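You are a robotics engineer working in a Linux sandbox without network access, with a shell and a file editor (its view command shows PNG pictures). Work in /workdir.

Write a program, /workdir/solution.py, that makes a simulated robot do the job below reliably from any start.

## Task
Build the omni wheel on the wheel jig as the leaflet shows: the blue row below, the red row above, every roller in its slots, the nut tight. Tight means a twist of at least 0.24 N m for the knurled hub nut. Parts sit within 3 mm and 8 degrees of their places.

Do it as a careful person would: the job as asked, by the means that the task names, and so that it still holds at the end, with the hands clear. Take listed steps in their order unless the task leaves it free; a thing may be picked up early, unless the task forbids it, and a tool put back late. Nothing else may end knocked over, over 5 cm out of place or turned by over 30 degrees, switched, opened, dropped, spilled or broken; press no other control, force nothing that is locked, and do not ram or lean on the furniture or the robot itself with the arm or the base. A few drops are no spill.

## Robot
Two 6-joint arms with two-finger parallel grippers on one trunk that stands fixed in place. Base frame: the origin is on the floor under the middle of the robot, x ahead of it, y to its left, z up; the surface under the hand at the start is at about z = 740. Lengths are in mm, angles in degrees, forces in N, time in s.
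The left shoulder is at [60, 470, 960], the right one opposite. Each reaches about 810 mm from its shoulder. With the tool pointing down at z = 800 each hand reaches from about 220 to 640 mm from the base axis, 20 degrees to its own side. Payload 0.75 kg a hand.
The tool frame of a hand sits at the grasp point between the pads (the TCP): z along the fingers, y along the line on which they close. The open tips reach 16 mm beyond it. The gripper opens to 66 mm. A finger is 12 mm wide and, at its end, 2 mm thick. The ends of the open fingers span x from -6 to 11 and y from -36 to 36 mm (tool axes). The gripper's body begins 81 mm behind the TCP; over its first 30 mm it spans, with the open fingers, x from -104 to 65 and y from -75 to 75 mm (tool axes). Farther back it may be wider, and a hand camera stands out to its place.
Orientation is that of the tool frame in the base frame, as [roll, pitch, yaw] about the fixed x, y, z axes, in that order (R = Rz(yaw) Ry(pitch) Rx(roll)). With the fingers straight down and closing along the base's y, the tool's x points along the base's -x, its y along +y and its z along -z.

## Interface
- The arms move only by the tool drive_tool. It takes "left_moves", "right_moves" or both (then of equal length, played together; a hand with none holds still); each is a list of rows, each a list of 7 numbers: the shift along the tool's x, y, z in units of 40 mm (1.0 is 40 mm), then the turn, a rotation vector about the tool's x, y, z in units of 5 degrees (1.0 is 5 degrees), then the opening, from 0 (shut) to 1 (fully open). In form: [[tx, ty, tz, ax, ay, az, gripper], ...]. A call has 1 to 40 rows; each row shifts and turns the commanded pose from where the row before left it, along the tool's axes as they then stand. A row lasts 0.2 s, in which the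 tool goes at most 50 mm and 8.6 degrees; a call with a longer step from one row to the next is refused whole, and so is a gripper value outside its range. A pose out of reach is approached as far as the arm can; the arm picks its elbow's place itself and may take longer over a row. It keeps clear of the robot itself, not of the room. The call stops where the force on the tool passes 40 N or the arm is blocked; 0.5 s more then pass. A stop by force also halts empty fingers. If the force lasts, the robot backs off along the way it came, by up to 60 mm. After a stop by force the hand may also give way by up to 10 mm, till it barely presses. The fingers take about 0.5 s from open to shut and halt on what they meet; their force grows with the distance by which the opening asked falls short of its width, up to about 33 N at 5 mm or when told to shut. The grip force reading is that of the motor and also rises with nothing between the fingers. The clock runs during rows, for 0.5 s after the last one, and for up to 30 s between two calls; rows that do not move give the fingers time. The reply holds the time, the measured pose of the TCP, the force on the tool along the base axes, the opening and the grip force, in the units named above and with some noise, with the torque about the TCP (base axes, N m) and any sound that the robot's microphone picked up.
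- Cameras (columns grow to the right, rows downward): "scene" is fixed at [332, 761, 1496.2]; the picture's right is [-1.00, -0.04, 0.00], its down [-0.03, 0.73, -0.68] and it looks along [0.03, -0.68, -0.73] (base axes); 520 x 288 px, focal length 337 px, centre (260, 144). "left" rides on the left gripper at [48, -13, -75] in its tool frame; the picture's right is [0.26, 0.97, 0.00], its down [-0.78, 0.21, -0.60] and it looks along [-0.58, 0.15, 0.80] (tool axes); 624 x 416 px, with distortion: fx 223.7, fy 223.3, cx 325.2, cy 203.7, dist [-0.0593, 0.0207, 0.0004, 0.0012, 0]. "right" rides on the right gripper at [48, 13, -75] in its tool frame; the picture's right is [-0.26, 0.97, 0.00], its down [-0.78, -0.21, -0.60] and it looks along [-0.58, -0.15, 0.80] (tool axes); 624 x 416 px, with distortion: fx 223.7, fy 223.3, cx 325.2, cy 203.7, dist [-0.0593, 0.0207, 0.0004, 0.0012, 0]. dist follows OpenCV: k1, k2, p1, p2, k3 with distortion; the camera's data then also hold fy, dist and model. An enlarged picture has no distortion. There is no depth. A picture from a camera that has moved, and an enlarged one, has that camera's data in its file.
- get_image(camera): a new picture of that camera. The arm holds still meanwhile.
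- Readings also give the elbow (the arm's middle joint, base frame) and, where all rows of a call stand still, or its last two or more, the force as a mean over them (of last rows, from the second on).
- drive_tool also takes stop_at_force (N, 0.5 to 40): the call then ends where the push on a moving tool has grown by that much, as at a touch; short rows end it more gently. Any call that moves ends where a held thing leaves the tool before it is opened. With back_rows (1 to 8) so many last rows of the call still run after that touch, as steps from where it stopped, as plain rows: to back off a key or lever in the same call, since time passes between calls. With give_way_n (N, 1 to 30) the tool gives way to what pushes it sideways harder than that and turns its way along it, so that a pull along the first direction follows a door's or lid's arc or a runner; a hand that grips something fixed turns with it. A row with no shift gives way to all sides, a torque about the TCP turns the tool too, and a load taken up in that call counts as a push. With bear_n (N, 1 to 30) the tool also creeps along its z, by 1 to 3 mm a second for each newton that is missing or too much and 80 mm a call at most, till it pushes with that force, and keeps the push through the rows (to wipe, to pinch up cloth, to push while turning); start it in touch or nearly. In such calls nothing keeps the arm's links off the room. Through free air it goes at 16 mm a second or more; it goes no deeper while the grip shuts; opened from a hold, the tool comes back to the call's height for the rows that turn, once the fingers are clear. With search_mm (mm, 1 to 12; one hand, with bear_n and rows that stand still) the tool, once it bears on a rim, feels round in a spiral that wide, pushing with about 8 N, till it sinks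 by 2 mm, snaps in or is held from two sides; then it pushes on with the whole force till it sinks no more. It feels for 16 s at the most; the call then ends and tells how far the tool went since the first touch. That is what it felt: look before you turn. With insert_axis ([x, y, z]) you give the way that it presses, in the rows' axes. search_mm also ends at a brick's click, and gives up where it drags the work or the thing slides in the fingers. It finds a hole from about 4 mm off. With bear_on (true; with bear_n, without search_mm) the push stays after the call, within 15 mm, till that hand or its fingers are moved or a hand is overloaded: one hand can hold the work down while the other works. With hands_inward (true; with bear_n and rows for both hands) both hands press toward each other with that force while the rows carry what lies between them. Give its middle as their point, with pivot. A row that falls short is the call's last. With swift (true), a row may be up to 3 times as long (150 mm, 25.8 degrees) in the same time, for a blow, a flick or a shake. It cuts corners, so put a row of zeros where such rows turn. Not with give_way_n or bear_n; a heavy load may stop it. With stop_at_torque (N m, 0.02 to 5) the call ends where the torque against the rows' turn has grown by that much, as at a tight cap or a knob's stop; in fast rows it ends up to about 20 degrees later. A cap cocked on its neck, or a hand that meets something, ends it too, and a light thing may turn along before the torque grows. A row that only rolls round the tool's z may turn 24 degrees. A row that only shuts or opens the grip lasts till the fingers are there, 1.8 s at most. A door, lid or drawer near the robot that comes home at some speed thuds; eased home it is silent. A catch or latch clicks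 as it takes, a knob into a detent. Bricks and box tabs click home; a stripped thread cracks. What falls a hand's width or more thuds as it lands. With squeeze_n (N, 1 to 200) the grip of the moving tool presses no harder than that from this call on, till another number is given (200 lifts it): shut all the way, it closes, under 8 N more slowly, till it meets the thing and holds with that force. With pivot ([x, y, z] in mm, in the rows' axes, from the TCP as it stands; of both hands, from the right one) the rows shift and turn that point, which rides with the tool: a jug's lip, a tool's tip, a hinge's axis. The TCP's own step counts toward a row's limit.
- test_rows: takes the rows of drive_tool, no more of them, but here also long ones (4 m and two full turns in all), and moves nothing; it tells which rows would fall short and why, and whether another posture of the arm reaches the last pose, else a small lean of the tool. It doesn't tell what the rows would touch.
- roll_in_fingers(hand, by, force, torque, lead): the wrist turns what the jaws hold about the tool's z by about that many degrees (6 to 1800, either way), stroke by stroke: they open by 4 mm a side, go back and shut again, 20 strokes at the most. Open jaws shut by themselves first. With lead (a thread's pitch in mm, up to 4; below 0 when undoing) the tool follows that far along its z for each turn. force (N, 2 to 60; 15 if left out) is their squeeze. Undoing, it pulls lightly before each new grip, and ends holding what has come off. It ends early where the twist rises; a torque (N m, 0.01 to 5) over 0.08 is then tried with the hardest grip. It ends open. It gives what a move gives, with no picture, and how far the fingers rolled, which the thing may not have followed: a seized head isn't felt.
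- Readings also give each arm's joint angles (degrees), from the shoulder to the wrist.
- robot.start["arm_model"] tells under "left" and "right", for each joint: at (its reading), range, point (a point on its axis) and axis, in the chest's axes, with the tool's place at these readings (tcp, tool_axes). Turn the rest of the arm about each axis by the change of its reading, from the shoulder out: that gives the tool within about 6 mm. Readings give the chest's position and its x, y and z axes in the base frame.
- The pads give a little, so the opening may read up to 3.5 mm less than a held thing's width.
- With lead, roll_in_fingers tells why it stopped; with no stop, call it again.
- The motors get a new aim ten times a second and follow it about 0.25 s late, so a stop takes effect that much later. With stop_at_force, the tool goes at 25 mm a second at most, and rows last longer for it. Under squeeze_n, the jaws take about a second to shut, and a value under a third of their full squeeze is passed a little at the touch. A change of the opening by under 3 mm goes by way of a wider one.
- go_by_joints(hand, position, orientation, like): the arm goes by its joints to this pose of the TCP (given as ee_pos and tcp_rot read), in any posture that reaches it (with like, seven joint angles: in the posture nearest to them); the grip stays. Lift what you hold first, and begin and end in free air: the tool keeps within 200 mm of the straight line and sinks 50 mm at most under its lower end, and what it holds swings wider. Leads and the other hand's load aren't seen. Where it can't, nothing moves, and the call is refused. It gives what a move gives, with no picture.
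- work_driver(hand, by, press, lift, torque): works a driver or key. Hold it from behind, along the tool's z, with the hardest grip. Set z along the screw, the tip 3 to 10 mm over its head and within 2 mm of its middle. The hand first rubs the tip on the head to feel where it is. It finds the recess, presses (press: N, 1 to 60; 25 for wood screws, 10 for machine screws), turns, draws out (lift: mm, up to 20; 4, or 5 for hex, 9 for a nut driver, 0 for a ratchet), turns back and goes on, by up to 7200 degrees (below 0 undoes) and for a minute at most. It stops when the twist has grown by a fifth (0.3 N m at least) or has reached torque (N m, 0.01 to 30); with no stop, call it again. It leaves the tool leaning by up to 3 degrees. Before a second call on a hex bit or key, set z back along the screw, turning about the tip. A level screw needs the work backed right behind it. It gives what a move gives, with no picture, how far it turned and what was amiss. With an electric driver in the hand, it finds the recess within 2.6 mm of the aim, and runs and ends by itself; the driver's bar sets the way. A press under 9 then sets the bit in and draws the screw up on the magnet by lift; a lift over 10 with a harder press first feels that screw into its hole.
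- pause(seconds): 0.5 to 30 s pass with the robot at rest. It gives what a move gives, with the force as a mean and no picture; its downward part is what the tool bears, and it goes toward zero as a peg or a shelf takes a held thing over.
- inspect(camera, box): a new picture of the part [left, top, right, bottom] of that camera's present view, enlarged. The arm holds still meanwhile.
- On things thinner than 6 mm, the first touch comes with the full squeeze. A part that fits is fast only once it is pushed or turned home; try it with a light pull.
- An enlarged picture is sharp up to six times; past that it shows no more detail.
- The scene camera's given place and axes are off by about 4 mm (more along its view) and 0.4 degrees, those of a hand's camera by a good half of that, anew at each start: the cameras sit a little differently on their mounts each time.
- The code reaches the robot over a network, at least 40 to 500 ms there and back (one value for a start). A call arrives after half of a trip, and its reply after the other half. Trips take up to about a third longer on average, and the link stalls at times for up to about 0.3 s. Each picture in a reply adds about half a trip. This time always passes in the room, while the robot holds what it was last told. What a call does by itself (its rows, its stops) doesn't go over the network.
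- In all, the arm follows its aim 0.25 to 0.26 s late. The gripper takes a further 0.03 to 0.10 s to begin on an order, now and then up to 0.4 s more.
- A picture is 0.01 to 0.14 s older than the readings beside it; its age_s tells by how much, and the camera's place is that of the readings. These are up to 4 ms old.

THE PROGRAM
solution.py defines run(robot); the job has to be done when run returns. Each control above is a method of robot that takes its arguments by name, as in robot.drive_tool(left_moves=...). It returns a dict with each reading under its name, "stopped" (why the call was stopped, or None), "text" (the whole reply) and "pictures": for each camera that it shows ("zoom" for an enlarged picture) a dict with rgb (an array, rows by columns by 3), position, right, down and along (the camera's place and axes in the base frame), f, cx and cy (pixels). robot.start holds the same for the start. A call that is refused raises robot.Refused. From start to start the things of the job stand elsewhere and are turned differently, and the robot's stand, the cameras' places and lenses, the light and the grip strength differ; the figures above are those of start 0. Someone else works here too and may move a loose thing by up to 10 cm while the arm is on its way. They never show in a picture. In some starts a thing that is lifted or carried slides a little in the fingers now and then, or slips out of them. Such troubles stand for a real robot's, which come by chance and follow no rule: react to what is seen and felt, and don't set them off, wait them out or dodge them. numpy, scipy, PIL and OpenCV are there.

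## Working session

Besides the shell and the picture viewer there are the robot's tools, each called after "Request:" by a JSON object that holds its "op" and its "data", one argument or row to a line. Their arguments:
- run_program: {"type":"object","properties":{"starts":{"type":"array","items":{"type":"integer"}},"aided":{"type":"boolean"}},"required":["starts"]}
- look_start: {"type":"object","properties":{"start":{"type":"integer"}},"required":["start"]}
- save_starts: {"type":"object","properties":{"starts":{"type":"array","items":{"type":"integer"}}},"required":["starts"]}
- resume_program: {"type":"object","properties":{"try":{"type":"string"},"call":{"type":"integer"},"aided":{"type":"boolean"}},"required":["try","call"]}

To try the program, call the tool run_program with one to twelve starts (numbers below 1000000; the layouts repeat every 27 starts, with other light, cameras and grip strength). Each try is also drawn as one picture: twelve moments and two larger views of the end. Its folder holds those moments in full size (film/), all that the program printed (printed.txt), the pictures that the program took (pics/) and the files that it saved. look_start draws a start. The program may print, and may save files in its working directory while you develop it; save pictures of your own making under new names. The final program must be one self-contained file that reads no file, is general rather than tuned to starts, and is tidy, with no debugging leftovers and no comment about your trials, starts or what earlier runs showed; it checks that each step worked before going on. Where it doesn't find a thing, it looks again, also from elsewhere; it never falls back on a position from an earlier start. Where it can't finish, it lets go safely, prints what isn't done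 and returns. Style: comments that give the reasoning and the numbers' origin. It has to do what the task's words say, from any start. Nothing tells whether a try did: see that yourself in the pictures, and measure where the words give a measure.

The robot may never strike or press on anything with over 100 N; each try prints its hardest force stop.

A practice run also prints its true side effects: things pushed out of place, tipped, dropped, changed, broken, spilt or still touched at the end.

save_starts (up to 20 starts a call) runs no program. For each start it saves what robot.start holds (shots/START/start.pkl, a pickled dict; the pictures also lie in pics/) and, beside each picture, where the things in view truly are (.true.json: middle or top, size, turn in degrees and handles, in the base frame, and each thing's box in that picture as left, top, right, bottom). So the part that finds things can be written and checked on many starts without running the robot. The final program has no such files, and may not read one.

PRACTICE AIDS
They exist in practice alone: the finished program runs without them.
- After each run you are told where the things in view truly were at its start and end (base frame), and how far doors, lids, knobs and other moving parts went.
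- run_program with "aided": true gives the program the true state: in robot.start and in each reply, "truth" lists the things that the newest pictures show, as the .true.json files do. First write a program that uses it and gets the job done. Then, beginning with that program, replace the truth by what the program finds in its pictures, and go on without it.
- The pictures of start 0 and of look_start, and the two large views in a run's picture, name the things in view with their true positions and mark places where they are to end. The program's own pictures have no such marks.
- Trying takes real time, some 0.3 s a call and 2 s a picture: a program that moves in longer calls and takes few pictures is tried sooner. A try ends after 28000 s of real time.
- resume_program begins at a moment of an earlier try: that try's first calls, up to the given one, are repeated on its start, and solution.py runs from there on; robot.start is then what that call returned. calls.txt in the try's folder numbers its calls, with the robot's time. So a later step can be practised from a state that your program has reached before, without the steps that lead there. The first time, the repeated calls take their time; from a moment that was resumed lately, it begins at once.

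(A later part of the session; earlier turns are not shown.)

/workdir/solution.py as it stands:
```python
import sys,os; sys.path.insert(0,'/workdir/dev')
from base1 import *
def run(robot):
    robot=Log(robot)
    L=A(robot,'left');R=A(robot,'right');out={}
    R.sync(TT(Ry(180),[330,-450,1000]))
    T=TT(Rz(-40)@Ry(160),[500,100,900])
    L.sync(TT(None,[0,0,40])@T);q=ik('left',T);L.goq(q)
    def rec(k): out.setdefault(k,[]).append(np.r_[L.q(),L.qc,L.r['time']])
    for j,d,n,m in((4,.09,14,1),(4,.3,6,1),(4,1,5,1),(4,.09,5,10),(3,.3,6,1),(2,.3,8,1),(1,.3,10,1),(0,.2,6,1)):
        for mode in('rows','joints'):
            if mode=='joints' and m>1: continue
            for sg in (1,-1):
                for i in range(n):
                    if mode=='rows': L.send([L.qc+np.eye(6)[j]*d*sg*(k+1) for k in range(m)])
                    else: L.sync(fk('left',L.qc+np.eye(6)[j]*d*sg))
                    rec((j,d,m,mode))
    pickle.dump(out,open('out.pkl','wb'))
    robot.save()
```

View /tmp/m1.png

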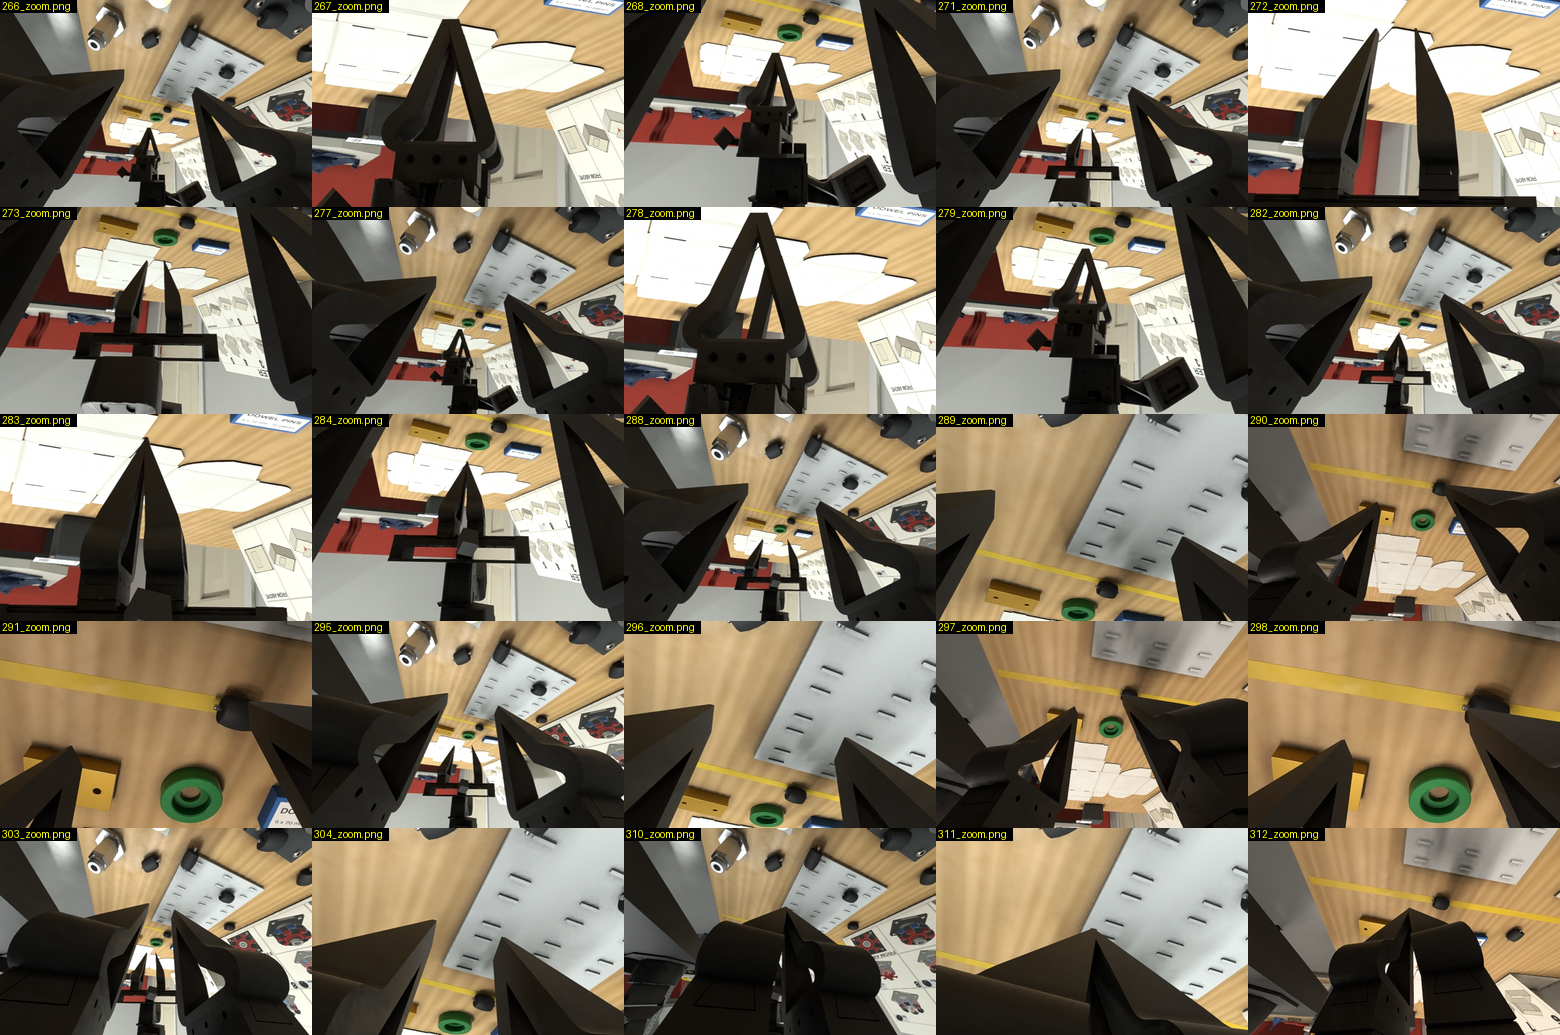

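```bash
mkdir -p /workdir/parts && cd /workdir && cat > parts/1_geometry.py <<'E'
"""Builds the omni wheel on its jig."""
import itertools

import cv2
import numpy as np
from scipy.ndimage import maximum_filter
from scipy.spatial import ConvexHull
from scipy.spatial.transform import Rotation

cv2.setNumThreads(1)

TABLE = 740.0
inv = np.linalg.inv
norm = np.linalg.norm


# ------------------------------------------------------------------ geometry
# A pose is a 4 x 4 matrix. Lengths are in mm and angles in degrees.

def turn(axis, angle):
    """Turn about x, y or z (0, 1, 2); an array of angles gives an array of poses."""
    c, s = np.cos(np.radians(angle)), np.sin(np.radians(angle))
    pose = np.zeros(np.shape(angle) + (4, 4)) + np.eye(4)
    i, j = (axis + 1) % 3, (axis + 2) % 3
    pose[..., i, i], pose[..., i, j], pose[..., j, i], pose[..., j, j] = c, -s, s, c
    return pose


def rx(angle):
    return turn(0, angle)


def ry(angle):
    return turn(1, angle)


def rz(angle):
    return turn(2, angle)


def shift(x=0.0, y=0.0, z=0.0):
    pose = np.eye(4)
    pose[:3, 3] = x, y, z
    return pose


def apply(pose, points):
    """Points of a body, or of an array of bodies, in the frame that the pose is given in."""
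    moved = np.asarray(points, float) @ np.swapaxes(pose[..., :3, :3], -1, -2)
    return moved + (pose[:3, 3] if pose.ndim == 2 else pose[..., None, :3, 3])


def nudge(pose, step):
    """The pose shifted by step[:3] and turned about its own origin by the vector step[3:]."""
    new = shift(*(pose[:3, 3] + step[:3]))
    new[:3, :3] = cv2.Rodrigues(np.radians(step[3:]))[0] @ pose[:3, :3]
    return new


def between(a, b):
    """The step that nudges pose a to pose b."""
    spin = Rotation.from_matrix(b[:3, :3] @ a[:3, :3].T).as_rotvec(degrees=True)
    return np.r_[b[:3, 3] - a[:3, 3], spin]


def unit(vectors):
    return vectors / (norm(vectors, axis=-1, keepdims=True) + 1e-12)


def heading(vector):
    return np.degrees(np.arctan2(vector[..., 1], vector[..., 0]))
E
cat > parts/3_arm.py <<'E'


# ---------------------------------------------------------------------- arms
# Link lengths, axes and ranges are those of robot.start["arm_model"]. Its third joint is
# fixed and left out; the left arm counts three of its joints the other way round.
AXES = (2, 1, 1, 2, 1, 2)
LINKS = (shift(), shift(), shift(60, 0, 300), shift(z=300), shift(), shift(z=200))
UPPER_ARM, FOREARM, HAND = np.hypot(60, 300), 300.0, 200.0
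OPEN = 66.0
# The joints' ranges, narrowed so that the wrist keeps off its singular, straight posture.
LOWEST = np.array([-120, -60, 26, -100, 18, -168])
HIGHEST = np.array([120, 68, 150, 100, 122, 168])


class Trouble(Exception):
    """A step did not work; the caller looks at the table again and starts it anew."""


class Arm:
    """One arm with its camera. Poses are true ones, that is, after the calibration."""

    def __init__(self, robot, side):
        self.robot, self.side = robot, side
        self.hand = 1 if side == "left" else -1
        self.shoulder = np.array([60.0, 470.0 * self.hand, 960.0])
        self.signs = np.array([-self.hand, 1, 1, -self.hand, 1, -self.hand])
        # Errors of the joints' zeros (6), the camera's mount (6) and the shoulder's place (6).
        self.errors = np.zeros(18)
        self.opening = OPEN
        self.aim = self.command = None
        self.read(robot.start)
        self.mount = inv(self.frames(self.q, False)[-1]) @ camera_pose(robot.start["pictures"][side])

    def base(self, true):
        return nudge(shift(*self.shoulder), self.errors[12:] * true)

    def frames(self, q, true=True):
        """The links' poses at the joint readings q: as they are, or as the robot takes them to be."""
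        frames = [self.base(true)]
        for link, axis, angle in zip(LINKS, AXES, (q + self.errors[:6] * true).T):
            frames.append(frames[-1] @ link @ turn(axis, angle))
        return frames[1:]

    def joints(self, pose, true=True):
        """The joint readings at a tool pose or an array of them, with the elbow up."""
        pose = inv(self.base(true)) @ pose
        wrist = pose[..., :3, 3] - HAND * pose[..., :3, 2]
        cosine = ((wrist ** 2).sum(-1) - UPPER_ARM ** 2 - FOREARM ** 2) / (2 * UPPER_ARM * FOREARM)
        bend, crank = np.arccos(np.clip(cosine, -1, 1)), np.arctan2(60, 300)
        lift = np.arctan2(FOREARM * np.sin(bend), UPPER_ARM + FOREARM * np.cos(bend))
        shoulder = np.arctan2(norm(wrist[..., :2], axis=-1), wrist[..., 2]) - lift - crank
        m = ry(-np.degrees(shoulder + bend + crank)) @ rz(-heading(wrist)) @ pose
        angles = (np.radians(heading(wrist)), shoulder, bend + crank,
                  np.arctan2(m[..., 1, 2], m[..., 0, 2]), np.arccos(np.clip(m[..., 2, 2], -1, 1)),
                  np.arctan2(m[..., 2, 1], -m[..., 2, 0]))
        return np.degrees(np.stack(angles, -1)) - self.errors[:6] * true

    def spare(self, pose):
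        """Degrees left to the nearest joint limit; below 0 the pose is out of reach."""
        q = self.joints(pose)
        return np.minimum(q - LOWEST, HIGHEST - q).min(-1)

    def camera(self, q):
        return self.frames(q)[-1] @ nudge(self.mount, self.errors[6:12])

    def jacobian(self, q, true=True):
        frames = self.frames(q, true)
        axes = np.array([frame[:3, axis] for frame, axis in zip(frames, AXES)])
        levers = frames[-1][:3, 3] - np.array(frames)[:, :3, 3]
        return np.r_[np.radians(np.cross(axes, levers)).T, axes.T]

    @property
    def pose(self):
        return self.frames(self.q)[-1]

    def read(self, reply):
        """Take in a reply. Its angles are rounded to 0.1 degrees (1 mm); the tool's place refines them."""
        self.reply = reply
        self.width = reply[self.side + "_gripper_width"]
        q = np.delete(reply[self.side + "_joint angles"], 2) * self.signs
        miss = reply[self.side + "_ee_pos"] - self.frames(q, False)[-1][:3, 3]
        lever = self.jacobian(q, False)[:3]
        self.q = q + lever.T @ np.linalg.solve(lever @ lever.T + 3 * np.eye(3), miss)

    def start_at(self, q):
        """Go to joint angles by an absolute move, after which the commanded pose is known."""
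        self.aim, self.command = q, self.frames(q, False)[-1]
        angles = Rotation.from_matrix(self.command[:3, :3]).as_euler("xyz", degrees=True)
        self.read(self.robot.go_by_joints(
            hand=self.side, position=self.command[:3, 3].tolist(), orientation=angles.tolist(),
            like=np.insert(q * self.signs, 2, 0).tolist()))

    def drive(self, aims, **options):
        """Command a run of joint angles, one a row. Returns why the robot stopped, or None."""
        for first in range(0, len(aims), 40):
            rows = []
            for self.aim in aims[first:first + 40]:
                target = self.frames(self.aim, False)[-1]
                step = between(np.eye(4), inv(self.command) @ target) / [40, 40, 40, 5, 5, 5]
                step = step.round(5)
                self.command = self.command @ nudge(np.eye(4), step * [40, 40, 40, 5, 5, 5])
                rows.append(step.tolist() + [self.opening / OPEN])
            self.read(self.robot.drive_tool(**{self.side + "_moves": rows}, **options))
            if self.reply["stopped"]:
                # After a stop the robot commands the pose that it measures.
                self.aim, self.command = self.q, self.frames(self.q, False)[-1]
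                return self.reply["stopped"]
        return None

    def lag(self, q, way):
        """How far the aim must lie from q for the joints to stop there, coming that way (+1 or -1)."""
        reach = norm(self.frames(q)[4][:2, 3] - self.shoulder[:2]) / 550
        return np.array([0, -1.3 * reach, -0.25, 0, -0.2, 0]) + way * [0.08, 0.7 * reach, 0.2, 0.1, 0.15, 0.2]

    def follow(self, path, speed=1.0, **options):
        """Move through joint postures, leading each joint by its sag and friction."""
        aims, last = [self.aim], self.q
        for q in path:
            aim = q + self.lag(q, np.clip((q - last) / 0.3, -1, 1))
            change = np.abs(aim - aims[-1])
            # At speed 1 a row keeps under the limits of 50 mm and 8.6 degrees.
            rows = int(max(change @ [13, 13, 9, 3.5, 3.5, 0] / 48, change.sum() / 8.4) / speed) + 1
            aims += list(np.linspace(aims[-1], aim, rows + 1)[1:])
            last = q
        return self.drive(aims[1:], **options)

    def settle(self, target, across=0.6, upward=1.2, tries=12):
        """Correct the pose by the readings till the tool is within these mm of the target."""
        for _ in range(tries):
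            miss = between(self.pose, target)
            level = abs(miss[2]) < upward and norm(miss[3:5]) < 1.2
            if level and norm(miss[:2]) < across and abs(miss[5]) < 1:
                return True
            lever = self.jacobian(self.q)
            if level and norm(miss[:2]) < 2.5:
                # The wrist has the least friction, so it alone makes the last correction.
                step = np.r_[0, 0, 0, np.linalg.solve(lever[[0, 1, 5], 3:], miss[[0, 1, 5]])]
            else:
                step = self.joints(target) - self.q
            aim = self.aim + np.where(np.abs(step) > 0.4, step, 0.7 * step)
            if abs(step[1]) > 0.1:
                edge = self.q[1] + step[1] + self.lag(self.q, 0.8 * np.sign(step))[1]
                aim[1] = max(aim[1], edge) if step[1] > 0 else min(aim[1], edge)
            rows = int(np.abs(aim - self.aim).sum() / 1.5) + 1
            if self.drive(list(np.linspace(self.aim, aim, rows + 1)[1:])):
                raise Trouble(self.reply["stopped"])
        return False


def camera_pose(picture):
    pose = shift(*picture["position"])
    axes = np.array([picture["right"], picture["down"], picture["along"]]).T
    pose[:3, :3] = Rotation.from_matrix(axes).as_matrix()
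    return pose


def gaze(arm, point, distance, lean, sway, roll):
    """The tool pose that shows a point in the upper part of the picture, clear of the fingers."""
    pose = rz(heading(point - arm.shoulder)) @ rx(sway) @ ry(180 - lean) @ rz(roll)
    return shift(*point) @ pose @ shift(*-apply(arm.mount @ rx(25), [0, 0, distance]))


PARKED = np.array([0.0, -20, 110, 0, 90, 0])
SURVEY = [(340, 470, 330, 0, 0, 70), (480, 480, 260, -10, 25, -20), (600, 440, 330, 15, 0, -90),
          (600, 300, 280, 5, -25, 0), (470, 330, 360, 0, 15, 100), (340, 310, 270, -20, -20, 20),
          (340, 160, 330, -5, 25, -70), (470, 180, 280, 20, 0, -140), (600, 150, 330, 25, -20, -50),
          (590, 0, 330, 25, 15, 20), (470, 20, 280, 25, -15, 120), (340, 0, 330, 10, 10, 50)]


def survey_poses(arm):
    return [gaze(arm, np.array([x, (y if arm.hand>0 else 0.8*y) * arm.hand, TABLE]), distance, lean, sway * arm.hand, roll * arm.hand)
            for x, y, distance, lean, sway, roll in SURVEY]
E
cat > dev/logw.py <<'E'
import pickle
class Log:
    """wraps robot; keeps replies without pixels (pics are in pics/NNN_cam.png)"""
    def __init__(s,robot):
        s._r=robot; s.start=robot.start; s.Refused=robot.Refused; s.n=0; s.f=open('log.pkl','wb'); s.put('start',{},robot.start)
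    def put(s,n,kw,r):
        r=dict(r); r['pictures']={c:{k:v for k,v in p.items() if k!='rgb'} for c,p in r.get('pictures',{}).items()}
        pickle.dump((n,kw,r),s.f); s.f.flush()
    def __getattr__(s,n):
        def f(**kw):
            s.n+=1
            try: r=getattr(s._r,n)(**kw)
            except s.Refused as e: s.put(n,kw,{'text':'REFUSED '+str(e)}); raise
            s.put(n,kw,r); return r
        return f
def load(d,pics=True):
    import cv2
    out=[];f=open(d+'/log.pkl','rb')
    while True:
        try: out.append(pickle.load(f))
        except EOFError: break
    if pics:
        for i,(n,kw,r) in enumerate(out):
            if pics is True or i in pics:
                for c,p in r.get('pictures',{}).items(): p['rgb']=cv2.imread('%s/pics/%03d_%s.png'%(d,i,c))[...,::-1].copy()
    return out
class Fake:
    def __init__(s,start): s.start=start
E
cat > build.sh <<'E'
#!/bin/bash
# build.sh [extra file] : parts -> dev/lib.py ; parts (+extra) -> solution.py
cd /workdir; cat parts/*.py > dev/lib.py; cat parts/*.py $1 > solution.py
E
chmod +x build.sh
cat > dev/t_survey.py <<'E'

import sys,os,pickle; sys.path.insert(0,'/workdir/dev')
from logw import Log
def run(robot):
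    robot=Log(robot)
    arms=[Arm(robot,s) for s in('right','left')]
    for a in arms: a.start_at(PARKED)
    for a in arms:
        for T in survey_poses(a):
            q=a.joints(T)
            a.follow([q,q,q][:1]); robot.pause(seconds=0.5)
            robot.inspect(camera=a.side,box=[0,0,624,416]); robot.inspect(camera=a.side,box=[156,0,468,208])
        a.follow([PARKED])
    if os.getcwd().endswith(('start1','start2')):
        rng=np.random.default_rng(0);out=[]
        a.follow([a.joints(shift(450,150,930)@rz(-40)@ry(170))])
        for i in range(14):
            while True:
                T=shift(rng.uniform(400,560),rng.uniform(0,200),850)@rz(-40)@rx(rng.uniform(-20,20))@ry(180-rng.uniform(0,35))@rz(rng.uniform(-90,90))
                if a.spare(T)>0 and a.spare(shift(z=40)@T)>0: break
            a.follow([a.joints(shift(z=40)@T)]);o=[between(a.pose,shift(z=40)@T)]
            a.follow([a.joints(shift(z=6)@T)],0.25);o.append(between(a.pose,shift(z=6)@T))
            n=robot.n;ok=a.settle(T);n=robot.n-n;o.append(between(a.pose,T))
            dq=a.joints(shift(z=-5)@T)-a.joints(T);a.drive([a.aim+dq*k/3 for k in(1,2,3)]);o.append(between(a.pose,shift(z=-5)@T))
            out.append((n,ok,o))
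        pickle.dump(out,open('out.pkl','wb'))
E
./build.sh dev/t_survey.py; python3 - <<'E'
import sys,pickle;sys.path.insert(0,'/workdir/dev')
from lib import *
from logw import *
np.set_printoptions(precision=0,suppress=True,linewidth=200)
st=pickle.load(open('/workdir/shots/1/start.pkl','rb'))
for s in('left','right'):
    a=Arm(Fake(st),s);print(a.mount[:3,3],a.frames(PARKED)[-1][:3,3])
    for T in survey_poses(a): print(T[:3,3],a.joints(T),round(a.spare(T)))
for s in range(20):
    st=pickle.load(open(f'/workdir/shots/{s}/start.pkl','rb'))
    a=Arm(Fake(st),'left');q=np.delete(st['left_joint angles'],2)*a.signs
    print(s,np.round(a.frames(q)[-1][:3,3]-st['left_ee_pos'],1).tolist(),np.round(a.mount[:3,3],1).tolist(),np.round(a.mount[:3,2],2).tolist(),st['chest position'],st['pictures']['left']['f'],st['pictures']['left']['rgb'].shape)
E
```

```text
[ 48. -13. -75.] [ 314.  470. 1062.]
[330. 484. 988.] [  3. -15. 120.  -0.  75.  73.] 30
[511. 404. 900.] [-17.  36.  72.  20.  91. -43.] 31
[540. 427. 981.] [ -5.  15.  86.   1.  64. -92.] 46
[602. 385. 921.] [  0.  44.  52. -25.  87.  18.] 24
[ 451.  284. 1014.] [-32.  17.  78.  15.  89.  86.] 33
[423. 333. 909.] [-14.  27.  85. -13.  93.  41.] 29
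[265.  64. 957.] [-72.  30.  69.  21.  96. -96.] 26
[418. 214. 930.] [ -36.    8.  108.    0.   44. -140.] 26
[536. 259. 954.] [-15.  21.  87. -30.  55. -25.] 37
[463.  38. 951.] [-53.  34.  65.  21.  60.   4.] 34
[453. 117. 913.] [-35.  24.  90. -26.  47. 144.] 24
[282.  32. 980.] [-68.  21.  78.  12.  73.  40.] 47
[ 48.  13. -74.] [ 314. -470. 1062.]
[ 336. -392.  989.] [ 16. -12. 117.   0.  75. -73.] 33
[ 493. -304.  901.] [ 29.  37.  69. -20.  92.  43.] 30
[ 537. -350.  981.] [14. 17. 84. -1. 64. 92.] 46
[ 611. -326.  920.] [  6.  51.  39.  25.  92. -16.] 13
[ 446. -219. 1015.] [ 39.  22.  69. -15.  92. -87.] 30
[ 427. -259.  909.] [ 24.  34.  74.  13.  97. -39.] 25
[260. -37. 958.] [ 74.  35.  61. -21.  99.  94.] 23
[ 418. -181.  930.] [ 39.  12. 103.  -0.  46. 141.] 27
[ 540. -233.  954.] [17. 24. 83. 30. 56. 26.] 38
[464. -39. 952.] [ 53.  34.  65. -21.  60.  -5.] 34
[ 454. -112.  914.] [  35.   25.   88.   26.   47. -144.] 24
[284. -31. 981.] [ 68.  21.  77. -12.  73. -40.] 47
0 [0.7, -0.4, -0.4] [48.1, -12.5, -74.7] [-0.58, 0.15, 0.8] [-0.2, -0.1, 960.0] 223.7 (416, 624, 3)
1 [0.4, -0.2, -0.5] [48.2, -12.6, -74.7] [-0.58, 0.15, 0.8] [0.2, 0.1, 959.9] 223.7 (416, 624, 3)
2 [0.1, -0.7, -0.7] [47.6, -12.9, -74.7] [-0.58, 0.15, 0.8] [-0.1, 0.2, 960.1] 223.7 (416, 624, 3)
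3 [0.2, -0.2, -0.8] [47.6, -12.5, -74.8] [-0.58, 0.15, 0.8] [-0.0, 0.1, 960.1] 223.7 (416, 624, 3)
4 [0.0, -0.6, -0.9] [47.6, -12.6, -74.4] [-0.58, 0.15, 0.8] [0.1, -0.2, 960.1] 223.7 (416, 624, 3)
5 [-0.0, -0.6, 0.1] [47.9, -12.6, -74.6] [-0.58, 0.15, 0.8] [-0.0, -0.2, 960.0] 223.7 (416, 624, 3)
6 [0.2, -0.8, 0.2] [48.0, -12.5, -74.6] [-0.58, 0.15, 0.8] [-0.2, 0.1, 959.9] 223.7 (416, 624, 3)
7 [0.5, -0.3, -0.1] [48.0, -12.4, -74.8] [-0.58, 0.15, 0.8] [0.0, 0.0, 960.0] 223.7 (416, 624, 3)
8 [0.5, -0.4, -0.6] [47.8, -12.6, -74.8] [-0.58, 0.15, 0.8] [0.1, 0.2, 960.1] 223.7 (416, 624, 3)
9 [-0.1, -0.1, -0.7] [47.8, -12.8, -74.8] [-0.58, 0.15, 0.8] [-0.0, 0.1, 960.0] 223.7 (416, 624, 3)
10 [0.4, -0.4, -0.4] [47.8, -12.8, -74.4] [-0.58, 0.15, 0.8] [0.1, 0.1, 959.9] 223.7 (416, 624, 3)
11 [0.4, -0.3, -0.7] [47.7, -12.5, -74.4] [-0.58, 0.15, 0.8] [0.0, 0.0, 960.0] 223.7 (416, 624, 3)
12 [0.0, -0.3, -0.5] [47.9, -12.5, -74.7] [-0.58, 0.15, 0.8] [-0.0, 0.1, 959.9] 223.7 (416, 624, 3)
13 [0.4, -0.7, -0.7] [47.3, -12.7, -74.8] [-0.58, 0.15, 0.8] [-0.0, 0.1, 959.7] 223.7 (416, 624, 3)
14 [0.2, -0.4, -0.3] [48.1, -12.5, -74.4] [-0.58, 0.15, 0.8] [0.1, 0.2, 960.0] 223.7 (416, 624, 3)
15 [0.3, -0.1, -0.1] [47.8, -12.4, -74.8] [-0.58, 0.15, 0.8] [-0.1, -0.1, 960.0] 223.7 (416, 624, 3)
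16 [0.4, -0.2, -0.1] [49.0, -13.1, -73.5] [-0.58, 0.15, 0.8] [-0.1, -0.2, 959.9] 223.7 (416, 624, 3)
17 [0.4, -0.3, 0.2] [47.8, -12.7, -74.8] [-0.58, 0.15, 0.8] [0.0, -0.3, 960.1] 223.7 (416, 624, 3)
18 [0.3, -0.4, -0.1] [47.9, -12.8, -74.3] [-0.58, 0.15, 0.8] [-0.0, -0.1, 959.9] 223.7 (416, 624, 3)
19 [-0.2, -0.7, -0.5] [47.9, -12.7, -74.7] [-0.58, 0.15, 0.8] [0.0, 0.1, 959.9] 223.7 (416, 624, 3)
```

Request:
{"op": "run_program", "data": {
  "starts": [0,1,2,3,4,5,8,14]
}}

```text
start 0: the program ran to its end; ended at 180 s after 100 calls; force stops 0; side effects: none; picture: runs/014_start0/film.png
truly, at the start (base frame, mm): hexagon hub middle [304.0, 281.0, 776.0], turned -166.0 degrees; blue slotted disc middle [404.0, 200.0, 758.0], turned -85.0 degrees; blue cover disc middle [440.0, 376.0, 755.0], turned -154.0 degrees; rubber roller middle [335.0, -189.0, 751.0], turned 13.0 degrees; rubber roller middle [325.0, -128.0, 751.0], turned 175.0 degrees; rubber roller middle [591.0, -306.0, 751.0], turned 108.0 degrees; rubber roller middle [647.0, -282.0, 751.0], turned -150.0 degrees; rubber roller middle [442.0, -306.0, 751.0], turned -109.0 degrees; rubber roller middle [531.0, -40.0, 751.0], turned -123.0 degrees; red slotted disc middle [530.0, 194.0, 758.0], turned -74.0 degrees; red cover disc middle [594.0, 377.0, 751.0], turned 30.0 degrees; rubber roller middle [616.0, -158.0, 751.0], turned 43.0 degrees; rubber roller middle [445.0, 103.0, 751.0], turned -87.0 degrees; rubber roller middle [299.0, 91.0, 751.0], turned 63.0 degrees; rubber roller middle [617.0, -47.0, 751.0], turned -172.0 degrees; rubber roller middle [720.0, -237.0, 751.0], turned 82.0 degrees
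truly, at the end (base frame, mm): hexagon hub middle [304.0, 281.0, 776.0], turned -166.0 degrees; blue slotted disc middle [404.0, 200.0, 758.0], turned -85.0 degrees; blue cover disc middle [440.0, 376.0, 755.0], turned -154.0 degrees; rubber roller middle [335.0, -189.0, 751.0], turned 13.0 degrees; rubber roller middle [325.0, -128.0, 751.0], turned 175.0 degrees; rubber roller middle [591.0, -306.0, 751.0], turned 108.0 degrees; rubber roller middle [647.0, -282.0, 751.0], turned -150.0 degrees; rubber roller middle [442.0, -306.0, 751.0], turned -109.0 degrees; rubber roller middle [531.0, -40.0, 751.0], turned -123.0 degrees; red slotted disc middle [530.0, 194.0, 758.0], turned -74.0 degrees; red cover disc middle [594.0, 377.0, 751.0], turned 30.0 degrees; rubber roller middle [616.0, -158.0, 751.0], turned 43.0 degrees; rubber roller middle [445.0, 103.0, 751.0], turned -87.0 degrees; rubber roller middle [299.0, 91.0, 751.0], turned 63.0 degrees; rubber roller middle [617.0, -47.0, 751.0], turned -172.0 degrees; rubber roller middle [720.0, -237.0, 751.0], turned 82.0 degrees

start 1: the program ran to its end; ended at 417 s after 235 calls; force stops 0; side effects: none; picture: runs/014_start1/film.png
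truly, at the start (base frame, mm): hexagon hub middle [289.0, 6.0, 776.0], turned -33.0 degrees; blue slotted disc middle [419.0, 289.0, 758.0], turned -82.0 degrees; blue cover disc middle [445.0, 470.0, 754.0], turned -84.0 degrees; rubber roller middle [299.0, 230.0, 751.0], turned 46.0 degrees; rubber roller middle [473.0, -194.0, 751.0], turned -96.0 degrees; rubber roller middle [620.0, -73.0, 751.0], turned 111.0 degrees; rubber roller middle [440.0, 196.0, 751.0], turned -47.0 degrees; rubber roller middle [608.0, 158.0, 751.0], turned 44.0 degrees; rubber roller middle [654.0, -238.0, 751.0], turned -8.0 degrees; red slotted disc middle [545.0, 289.0, 758.0], turned -71.0 degrees; red cover disc middle [612.0, 479.0, 748.0], turned 131.0 degrees; rubber roller middle [516.0, 8.0, 759.0], turned -90.0 degrees; rubber roller middle [407.0, 39.0, 759.0], turned -179.0 degrees; rubber roller middle [492.0, 99.0, 761.0], turned 109.0 degrees; rubber roller middle [612.0, 91.0, 751.0], turned -126.0 degrees; rubber roller middle [543.0, 181.0, 761.0], turned 76.0 degrees
truly, at the end (base frame, mm): hexagon hub middle [289.0, 6.0, 776.0], turned -33.0 degrees; blue slotted disc middle [419.0, 289.0, 758.0], turned -82.0 degrees; blue cover disc middle [445.0, 470.0, 754.0], turned -84.0 degrees; rubber roller middle [299.0, 230.0, 751.0], turned 46.0 degrees; rubber roller middle [473.0, -194.0, 751.0], turned -96.0 degrees; rubber roller middle [620.0, -73.0, 751.0], turned 111.0 degrees; rubber roller middle [440.0, 196.0, 751.0], turned -47.0 degrees; rubber roller middle [608.0, 158.0, 751.0], turned 44.0 degrees; red slotted disc middle [545.0, 289.0, 758.0], turned -71.0 degrees; red cover disc middle [612.0, 479.0, 748.0], turned 131.0 degrees; rubber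 roller middle [516.0, 8.0, 759.0], turned -90.0 degrees; rubber roller middle [407.0, 39.0, 759.0], turned -179.0 degrees; rubber roller middle [492.0, 99.0, 761.0], turned 109.0 degrees; rubber roller middle [612.0, 91.0, 751.0], turned -126.0 degrees; rubber roller middle [543.0, 181.0, 761.0], turned 76.0 degrees; rubber roller middle [353.0, 6.0, 751.0], turned 136.0 degrees

start 2: the program ran to its end; ended at 390 s after 246 calls; force stops 0; side effects: none; picture: runs/014_start2/film.png
truly, at the start (base frame, mm): hexagon hub middle [374.0, 177.0, 776.0], turned -81.0 degrees; blue slotted disc middle [389.0, 277.0, 758.0], turned -77.0 degrees; blue cover disc middle [344.0, 453.0, 754.0], turned -60.0 degrees; rubber roller middle [621.0, 18.0, 751.0], turned 2.0 degrees; rubber roller middle [416.0, 120.0, 751.0], turned -83.0 degrees; rubber roller middle [320.0, -127.0, 751.0], turned -178.0 degrees; rubber roller middle [309.0, -177.0, 751.0], turned -108.0 degrees; rubber roller middle [294.0, 163.0, 751.0], turned 95.0 degrees; rubber roller middle [627.0, 109.0, 751.0], turned 158.0 degrees; red slotted disc middle [515.0, 287.0, 758.0], turned -66.0 degrees; red cover disc middle [581.0, 445.0, 748.0], turned -20.0 degrees; rubber roller middle [495.0, 28.0, 761.0], turned -22.0 degrees; rubber roller middle [629.0, -203.0, 751.0], turned 8.0 degrees; rubber roller middle [437.0, -204.0, 751.0], turned 152.0 degrees; rubber roller middle [650.0, -114.0, 751.0], turned -68.0 degrees; rubber roller middle [472.0, 95.0, 761.0], turned -78.0 degrees
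truly, at the end (base frame, mm): hexagon hub middle [374.0, 177.0, 776.0], turned -81.0 degrees; blue slotted disc middle [389.0, 277.0, 758.0], turned -77.0 degrees; blue cover disc middle [344.0, 453.0, 754.0], turned -60.0 degrees; rubber roller middle [621.0, 18.0, 751.0], turned 2.0 degrees; rubber roller middle [416.0, 120.0, 751.0], turned -83.0 degrees; rubber roller middle [320.0, -127.0, 751.0], turned -178.0 degrees; rubber roller middle [309.0, -177.0, 751.0], turned -108.0 degrees; rubber roller middle [294.0, 163.0, 751.0], turned 95.0 degrees; rubber roller middle [627.0, 109.0, 751.0], turned 158.0 degrees; red slotted disc middle [515.0, 287.0, 758.0], turned -66.0 degrees; red cover disc middle [581.0, 445.0, 748.0], turned -20.0 degrees; rubber roller middle [495.0, 28.0, 761.0], turned -22.0 degrees; rubber roller middle [629.0, -203.0, 751.0], turned 8.0 degrees; rubber roller middle [437.0, -204.0, 751.0], turned 152.0 degrees; rubber roller middle [472.0, 95.0, 761.0], turned -78.0 degrees; rubber roller middle [453.0, -132.0, 759.0], turned 12.0 degrees

start 3: the program ran to its end; ended at 181 s after 100 calls; force stops 0; side effects: none; picture: runs/014_start3/film.png
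truly, at the start (base frame, mm): hexagon hub middle [359.0, -133.0, 776.0], turned -74.0 degrees; blue slotted disc middle [436.0, 205.0, 758.0], turned -88.0 degrees; blue cover disc middle [331.0, 323.0, 748.0], turned -11.0 degrees; rubber roller middle [492.0, 7.0, 761.0], turned 180.0 degrees; rubber roller middle [640.0, -249.0, 751.0], turned -162.0 degrees; rubber roller middle [600.0, 102.0, 751.0], turned 64.0 degrees; rubber roller middle [450.0, -295.0, 751.0], turned -143.0 degrees; rubber roller middle [543.0, -5.0, 761.0], turned -144.0 degrees; rubber roller middle [362.0, -229.0, 751.0], turned 124.0 degrees; red slotted disc middle [561.0, 191.0, 758.0], turned -77.0 degrees; red cover disc middle [502.0, 381.0, 751.0], turned 157.0 degrees; rubber roller middle [609.0, -107.0, 751.0], turned -65.0 degrees; rubber roller middle [585.0, -305.0, 751.0], turned -139.0 degrees; rubber roller middle [611.0, -53.0, 751.0], turned -166.0 degrees; rubber roller middle [412.0, -203.0, 759.0], turned 134.0 degrees; rubber roller middle [324.0, -17.0, 751.0], turned 160.0 degrees
truly, at the end (base frame, mm): hexagon hub middle [359.0, -133.0, 776.0], turned -74.0 degrees; blue slotted disc middle [436.0, 205.0, 758.0], turned -88.0 degrees; blue cover disc middle [331.0, 323.0, 748.0], turned -11.0 degrees; rubber roller middle [492.0, 7.0, 761.0], turned 180.0 degrees; rubber roller middle [640.0, -249.0, 751.0], turned -162.0 degrees; rubber roller middle [600.0, 102.0, 751.0], turned 64.0 degrees; rubber roller middle [450.0, -295.0, 751.0], turned -143.0 degrees; rubber roller middle [543.0, -5.0, 761.0], turned -144.0 degrees; rubber roller middle [362.0, -229.0, 751.0], turned 124.0 degrees; red slotted disc middle [561.0, 191.0, 758.0], turned -77.0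 degrees; red cover disc middle [502.0, 381.0, 751.0], turned 157.0 degrees; rubber roller middle [609.0, -107.0, 751.0], turned -65.0 degrees; rubber roller middle [611.0, -53.0, 751.0], turned -166.0 degrees; rubber roller middle [412.0, -203.0, 759.0], turned 134.0 degrees; rubber roller middle [324.0, -17.0, 751.0], turned 160.0 degrees; rubber roller middle [376.0, -1.0, 751.0], turned -107.0 degrees

start 4: the program ran to its end; ended at 202 s after 100 calls; force stops 0; side effects: none; picture: runs/014_start4/film.png
truly, at the start (base frame, mm): hexagon hub middle [362.0, 180.0, 776.0], turned 96.0 degrees; blue slotted disc middle [446.0, 76.0, 758.0], turned -84.0 degrees; blue cover disc middle [414.0, 292.0, 748.0], turned 176.0 degrees; rubber roller middle [293.0, -204.0, 751.0], turned -134.0 degrees; rubber roller middle [586.0, -47.0, 751.0], turned 54.0 degrees; rubber roller middle [691.0, -399.0, 751.0], turned -91.0 degrees; rubber roller middle [572.0, -406.0, 751.0], turned -155.0 degrees; rubber roller middle [404.0, -240.0, 759.0], turned -71.0 degrees; rubber roller middle [406.0, -51.0, 751.0], turned 162.0 degrees; red slotted disc middle [572.0, 73.0, 758.0], turned -73.0 degrees; red cover disc middle [596.0, 260.0, 754.0], turned 161.0 degrees; rubber roller middle [473.0, -93.0, 761.0], turned -123.0 degrees; rubber roller middle [471.0, -156.0, 759.0], turned 148.0 degrees; rubber roller middle [408.0, -4.0, 751.0], turned -91.0 degrees; rubber roller middle [658.0, -231.0, 751.0], turned 2.0 degrees; rubber roller middle [684.0, -342.0, 751.0], turned -26.0 degrees
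truly, at the end (base frame, mm): hexagon hub middle [362.0, 180.0, 776.0], turned 96.0 degrees; blue slotted disc middle [446.0, 76.0, 758.0], turned -84.0 degrees; blue cover disc middle [414.0, 292.0, 748.0], turned 176.0 degrees; rubber roller middle [293.0, -204.0, 751.0], turned -134.0 degrees; rubber roller middle [586.0, -47.0, 751.0], turned 54.0 degrees; rubber roller middle [691.0, -399.0, 751.0], turned -91.0 degrees; rubber roller middle [572.0, -406.0, 751.0], turned -155.0 degrees; rubber roller middle [404.0, -240.0, 759.0], turned -71.0 degrees; rubber roller middle [406.0, -51.0, 751.0], turned 162.0 degrees; red slotted disc middle [572.0, 73.0, 758.0], turned -73.0 degrees; red cover disc middle [596.0, 260.0, 754.0], turned 161.0 degrees; rubber roller middle [473.0, -93.0, 761.0], turned -123.0 degrees; rubber roller middle [471.0, -156.0, 759.0], turned 148.0 degrees; rubber roller middle [408.0, -4.0, 751.0], turned -91.0 degrees; rubber roller middle [658.0, -231.0, 751.0], turned 2.0 degrees; rubber roller middle [684.0, -342.0, 751.0], turned -26.0 degrees

start 5: the program ran to its end; ended at 187 s after 100 calls; force stops 0; side effects: none; picture: runs/014_start5/film.png
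truly, at the start (base frame, mm): hexagon hub middle [297.0, 145.0, 776.0], turned 3.0 degrees; blue slotted disc middle [423.0, 87.0, 758.0], turned -80.0 degrees; blue cover disc middle [345.0, 268.0, 748.0], turned -49.0 degrees; rubber roller middle [551.0, -71.0, 761.0], turned 103.0 degrees; rubber roller middle [386.0, -25.0, 751.0], turned -46.0 degrees; rubber roller middle [529.0, -123.0, 751.0], turned -5.0 degrees; rubber roller middle [337.0, -141.0, 751.0], turned 163.0 degrees; rubber roller middle [416.0, -383.0, 751.0], turned -109.0 degrees; rubber roller middle [638.0, -336.0, 751.0], turned 128.0 degrees; red slotted disc middle [549.0, 91.0, 758.0], turned -69.0 degrees; red cover disc middle [583.0, 276.0, 751.0], turned 75.0 degrees; rubber roller middle [538.0, -382.0, 751.0], turned -77.0 degrees; rubber roller middle [618.0, -114.0, 751.0], turned -169.0 degrees; rubber roller middle [277.0, -191.0, 751.0], turned -9.0 degrees; rubber roller middle [352.0, -202.0, 751.0], turned -107.0 degrees; rubber roller middle [406.0, -102.0, 751.0], turned -96.0 degrees
truly, at the end (base frame, mm): hexagon hub middle [297.0, 145.0, 776.0], turned 3.0 degrees; blue slotted disc middle [423.0, 87.0, 758.0], turned -80.0 degrees; blue cover disc middle [345.0, 268.0, 748.0], turned -49.0 degrees; rubber roller middle [551.0, -71.0, 761.0], turned 103.0 degrees; rubber roller middle [386.0, -25.0, 751.0], turned -46.0 degrees; rubber roller middle [529.0, -123.0, 751.0], turned -5.0 degrees; rubber roller middle [337.0, -141.0, 751.0], turned 163.0 degrees; rubber roller middle [416.0, -383.0, 751.0], turned -109.0 degrees; rubber roller middle [638.0, -336.0, 751.0], turned 128.0 degrees; red slotted disc middle [549.0, 91.0, 758.0], turned -69.0 degrees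; red cover disc middle [583.0, 276.0, 751.0], turned 75.0 degrees; rubber roller middle [538.0, -382.0, 751.0], turned -77.0 degrees; rubber roller middle [618.0, -114.0, 751.0], turned -169.0 degrees; rubber roller middle [277.0, -191.0, 751.0], turned -9.0 degrees; rubber roller middle [352.0, -202.0, 751.0], turned -107.0 degrees; rubber roller middle [406.0, -102.0, 751.0], turned -96.0 degrees

start 8: the program ran to its end; ended at 189 s after 100 calls; force stops 0; side effects: none; picture: runs/014_start8/film.png
truly, at the start (base frame, mm): hexagon hub middle [464.0, 41.0, 776.0], turned 164.0 degrees; blue slotted disc middle [483.0, 245.0, 758.0], turned -76.0 degrees; blue cover disc middle [406.0, 382.0, 754.0], turned 65.0 degrees; rubber roller middle [602.0, 67.0, 761.0], turned 14.0 degrees; rubber roller middle [586.0, -268.0, 751.0], turned -57.0 degrees; rubber roller middle [560.0, -174.0, 759.0], turned -106.0 degrees; rubber roller middle [383.0, 132.0, 751.0], turned 28.0 degrees; rubber roller middle [601.0, 121.0, 761.0], turned -165.0 degrees; rubber roller middle [470.0, -178.0, 761.0], turned 173.0 degrees; red slotted disc middle [608.0, 258.0, 758.0], turned -65.0 degrees; red cover disc middle [639.0, 423.0, 754.0], turned 111.0 degrees; rubber roller middle [414.0, -87.0, 751.0], turned -174.0 degrees; rubber roller middle [678.0, -167.0, 751.0], turned -128.0 degrees; rubber roller middle [464.0, 144.0, 751.0], turned -137.0 degrees; rubber roller middle [341.0, -211.0, 751.0], turned -180.0 degrees; rubber roller middle [470.0, -21.0, 759.0], turned 90.0 degrees
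truly, at the end (base frame, mm): hexagon hub middle [464.0, 41.0, 776.0], turned 164.0 degrees; blue slotted disc middle [483.0, 245.0, 758.0], turned -76.0 degrees; blue cover disc middle [406.0, 382.0, 754.0], turned 65.0 degrees; rubber roller middle [602.0, 67.0, 761.0], turned 14.0 degrees; rubber roller middle [586.0, -268.0, 751.0], turned -57.0 degrees; rubber roller middle [560.0, -174.0, 759.0], turned -106.0 degrees; rubber roller middle [383.0, 132.0, 751.0], turned 28.0 degrees; rubber roller middle [601.0, 121.0, 761.0], turned -165.0 degrees; rubber roller middle [470.0, -178.0, 761.0], turned 173.0 degrees; red slotted disc middle [608.0, 258.0, 758.0], turned -65.0 degrees; red cover disc middle [639.0, 423.0, 754.0], turned 111.0 degrees; rubber roller middle [414.0, -87.0, 751.0], turned -174.0 degrees; rubber roller middle [678.0, -167.0, 751.0], turned -128.0 degrees; rubber roller middle [464.0, 144.0, 751.0], turned -137.0 degrees; rubber roller middle [341.0, -211.0, 751.0], turned -180.0 degrees; rubber roller middle [470.0, -21.0, 759.0], turned 90.0 degrees

start 14: the program ran to its end; ended at 222 s after 100 calls; force stops 0; side effects: none; picture: runs/014_start14/film.png
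truly, at the start (base frame, mm): hexagon hub middle [347.0, 226.0, 776.0], turned -80.0 degrees; blue slotted disc middle [405.0, 319.0, 758.0], turned -78.0 degrees; blue cover disc middle [374.0, 478.0, 756.0], turned -53.0 degrees; rubber roller middle [326.0, -130.0, 751.0], turned -39.0 degrees; rubber roller middle [420.0, -51.0, 759.0], turned 39.0 degrees; rubber roller middle [639.0, 49.0, 751.0], turned -124.0 degrees; rubber roller middle [629.0, -42.0, 751.0], turned -167.0 degrees; rubber roller middle [301.0, 289.0, 751.0], turned 158.0 degrees; rubber roller middle [327.0, 28.0, 751.0], turned -33.0 degrees; red slotted disc middle [531.0, 328.0, 758.0], turned -67.0 degrees; red cover disc middle [515.0, 526.0, 751.0], turned 3.0 degrees; rubber roller middle [470.0, 50.0, 759.0], turned 88.0 degrees; rubber roller middle [397.0, -156.0, 751.0], turned 130.0 degrees; rubber roller middle [465.0, 109.0, 751.0], turned -85.0 degrees; rubber roller middle [432.0, 235.0, 751.0], turned 96.0 degrees; rubber roller middle [581.0, -132.0, 751.0], turned -45.0 degrees
truly, at the end (base frame, mm): hexagon hub middle [347.0, 226.0, 776.0], turned -80.0 degrees; blue slotted disc middle [405.0, 319.0, 758.0], turned -78.0 degrees; blue cover disc middle [374.0, 478.0, 756.0], turned -53.0 degrees; rubber roller middle [326.0, -130.0, 751.0], turned -39.0 degrees; rubber roller middle [420.0, -51.0, 759.0], turned 39.0 degrees; rubber roller middle [639.0, 49.0, 751.0], turned -124.0 degrees; rubber roller middle [629.0, -42.0, 751.0], turned -167.0 degrees; rubber roller middle [301.0, 289.0, 751.0], turned 158.0 degrees; rubber roller middle [327.0, 28.0, 751.0], turned -33.0 degrees; red slotted disc middle [531.0, 328.0, 758.0], turned -67.0 degrees;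 red cover disc middle [515.0, 526.0, 751.0], turned 3.0 degrees; rubber roller middle [470.0, 50.0, 759.0], turned 88.0 degrees; rubber roller middle [397.0, -156.0, 751.0], turned 130.0 degrees; rubber roller middle [465.0, 109.0, 751.0], turned -85.0 degrees; rubber roller middle [432.0, 235.0, 751.0], turned 96.0 degrees; rubber roller middle [581.0, -132.0, 751.0], turned -45.0 degrees
```

```bash
cd /workdir && python3 - <<'E'
import sys,pickle;sys.path.insert(0,'/workdir/dev')
from lib import *
from logw import *
np.set_printoptions(precision=1,suppress=True,linewidth=200,floatmode='fixed',sign=' ')
for s in(1,2):
    for n,ok,o in pickle.load(open(f'runs/014_start{s}/out.pkl','rb')): print(n,int(ok),*[x[:3] for x in o])
np.set_printoptions(precision=2)
L=load('runs/014_start1',False);M=[];D=[]
for i,(n,kw,r) in enumerate(L):
    if n=='pause' and L[i+1][1]['camera']=='left':
        a=Arm(Fake(L[0][2]),'left');a.read(r)
        T=shift(*r['left_ee_pos']);T[:3,:3]=Rotation.from_euler('xyz',r['left_tcp_rot'],degrees=True).as_matrix()
        C=camera_pose(L[i+1][2]['pictures']['zoom']);C2=camera_pose(L[i+2][2]['pictures']['zoom'])
        M.append(np.r_[between(a.mount,inv(T)@C),between(a.mount,inv(a.pose)@C),between(C,C2),a.joints(T)-np.delete(r['left_joint angles'],2)*a.signs])
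print(np.mean(M,0).reshape(-1,6));print(np.std(M,0).reshape(-1,6))
E
```

```text
2 1 [ 2.1 -0.5  1.0] [ 0.9 -0.6 -1.9] [-0.4 -0.1  0.3] [ 0.4 -0.5  2.2]
3 1 [-0.2 -0.3  3.2] [ 0.6 -0.2 -0.8] [-0.3  0.4 -0.4] [-1.0  1.1 -1.4]
1 1 [ 0.8 -1.2  0.6] [-0.1 -0.5 -1.3] [-0.4  0.2 -1.0] [ 0.1  0.2 -0.4]
12 0 [ 1.9  0.9  1.8] [ 0.2 -0.2 -2.5] [-0.2 -0.2 -1.1] [-1.7  0.6 -2.6]
12 0 [ 2.3 -1.3  0.0] [ 0.8  0.2 -2.7] [-0.6  0.1  1.1] [-0.6  0.4 -2.7]
1 1 [-0.0 -0.4  3.1] [ 1.1 -0.6 -2.0] [ 0.3  0.4  0.5] [ 0.2  0.6  0.1]
3 1 [ 1.3 -2.1  0.3] [-0.6 -1.0 -2.1] [ 0.1  0.0  0.1] [-1.2  1.8 -5.8]
7 1 [-0.2 -0.3  1.7] [ 0.5  0.2 -2.9] [ 0.1 -0.4 -0.5] [-0.3  0.0 -5.9]
11 1 [ 1.4 -3.2  0.3] [ 1.0 -0.9 -2.9] [-0.0  0.0 -0.5] [-0.9  1.2 -5.2]
12 0 [ 2.0 -0.3  0.7] [ 1.3  0.4 -2.6] [-0.9  0.9 -4.2] [-0.6  0.9 -4.2]
12 0 [ 1.0 -0.0  1.7] [-0.1 -1.3 -1.3] [-0.2 -1.0  0.8] [-0.5 -0.7 -1.8]
2 1 [ 3.3 -2.1  4.9] [ 1.5 -0.2 -2.1] [-0.2  0.0  1.1] [-0.9  0.5 -1.5]
8 1 [ 2.7 -0.6 -0.2] [ 1.0  0.4 -2.3] [-0.4  0.2 -0.7] [-2.0  1.3 -7.5]
6 1 [ 1.4 -0.7 -0.4] [ 0.8  0.8 -3.1] [-0.0 -0.5  0.2] [-1.6  1.1 -6.4]
11 1 [ 1.6 -0.8  2.6] [-0.6  0.2  0.3] [-0.1 -0.1 -0.6] [-1.2  0.8 -6.4]
12 0 [-1.3  0.3  2.2] [-1.3  0.3 -1.9] [-0.2  0.3 -0.5] [-0.8  0.8 -5.7]
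1 1 [ 1.2 -1.2  2.6] [-0.9  0.8 -0.7] [-0.4  0.2 -0.3] [ 0.5  0.0 -0.8]
9 1 [-1.1  1.1  2.8] [-1.2 -0.2 -0.9] [ 0.1 -0.2  1.0] [-1.5  0.3 -5.5]
3 1 [ 0.8 -1.3  1.6] [-1.1 -0.1 -1.5] [ 0.2  0.1  0.7] [ 0.3  0.3  0.6]
12 0 [-0.1  0.2  3.2] [-1.3  0.1 -1.3] [ 1.4 -0.8  0.3] [ 0.6 -0.5 -5.5]
6 1 [-0.0 -0.9  2.0] [-1.6  1.1  0.6] [-0.0  0.3 -1.0] [-0.8  0.8 -5.4]
3 1 [-1.0  0.7  2.5] [-1.9  0.4 -1.5] [-0.0  0.0  1.2] [ 0.4 -0.2  0.7]
12 0 [-0.7 -1.7  1.2] [-2.2 -0.8 -1.1] [-0.2 -0.4 -0.6] [-1.8  1.3 -7.0]
3 1 [ 0.4  0.1  2.2] [ 0.2  0.0  0.4] [-0.0 -0.3  0.0] [-0.9  0.9 -5.7]
12 0 [-0.7  0.5  3.5] [-1.5 -0.6 -1.1] [-0.4  0.9 -0.7] [-1.5  1.5 -6.8]
1 1 [ 1.5 -2.8  6.8] [-0.2  0.7 -0.1] [-0.3 -0.5 -0.3] [ 0.5 -0.5  2.2]
6 1 [ 1.2 -1.7  1.7] [-0.3 -0.3 -0.2] [-0.4  0.3  0.0] [-1.7  0.8 -3.5]
12 0 [ 1.1 -1.1  2.3] [-0.5 -0.3 -0.3] [ 0.3 -0.3 -0.1] [-0.5  0.4 -5.3]
[[-0.47 -0.08  0.06  0.07  0.03  0.09]
 [-0.42 -0.12  0.05  0.07 -0.01  0.03]
 [-0.00  0.00  0.03 -0.00 -0.00  0.00]
 [ 0.00 -0.11  0.08 -0.01  0.02 -0.04]]
[[ 0.12  0.19  0.16  0.08  0.08  0.03]
 [ 0.16  0.22  0.15  0.06  0.08  0.05]
 [ 0.04  0.04  0.06  0.01  0.01  0.00]
 [ 0.04  0.03  0.05  0.06  0.05  0.05]]
```

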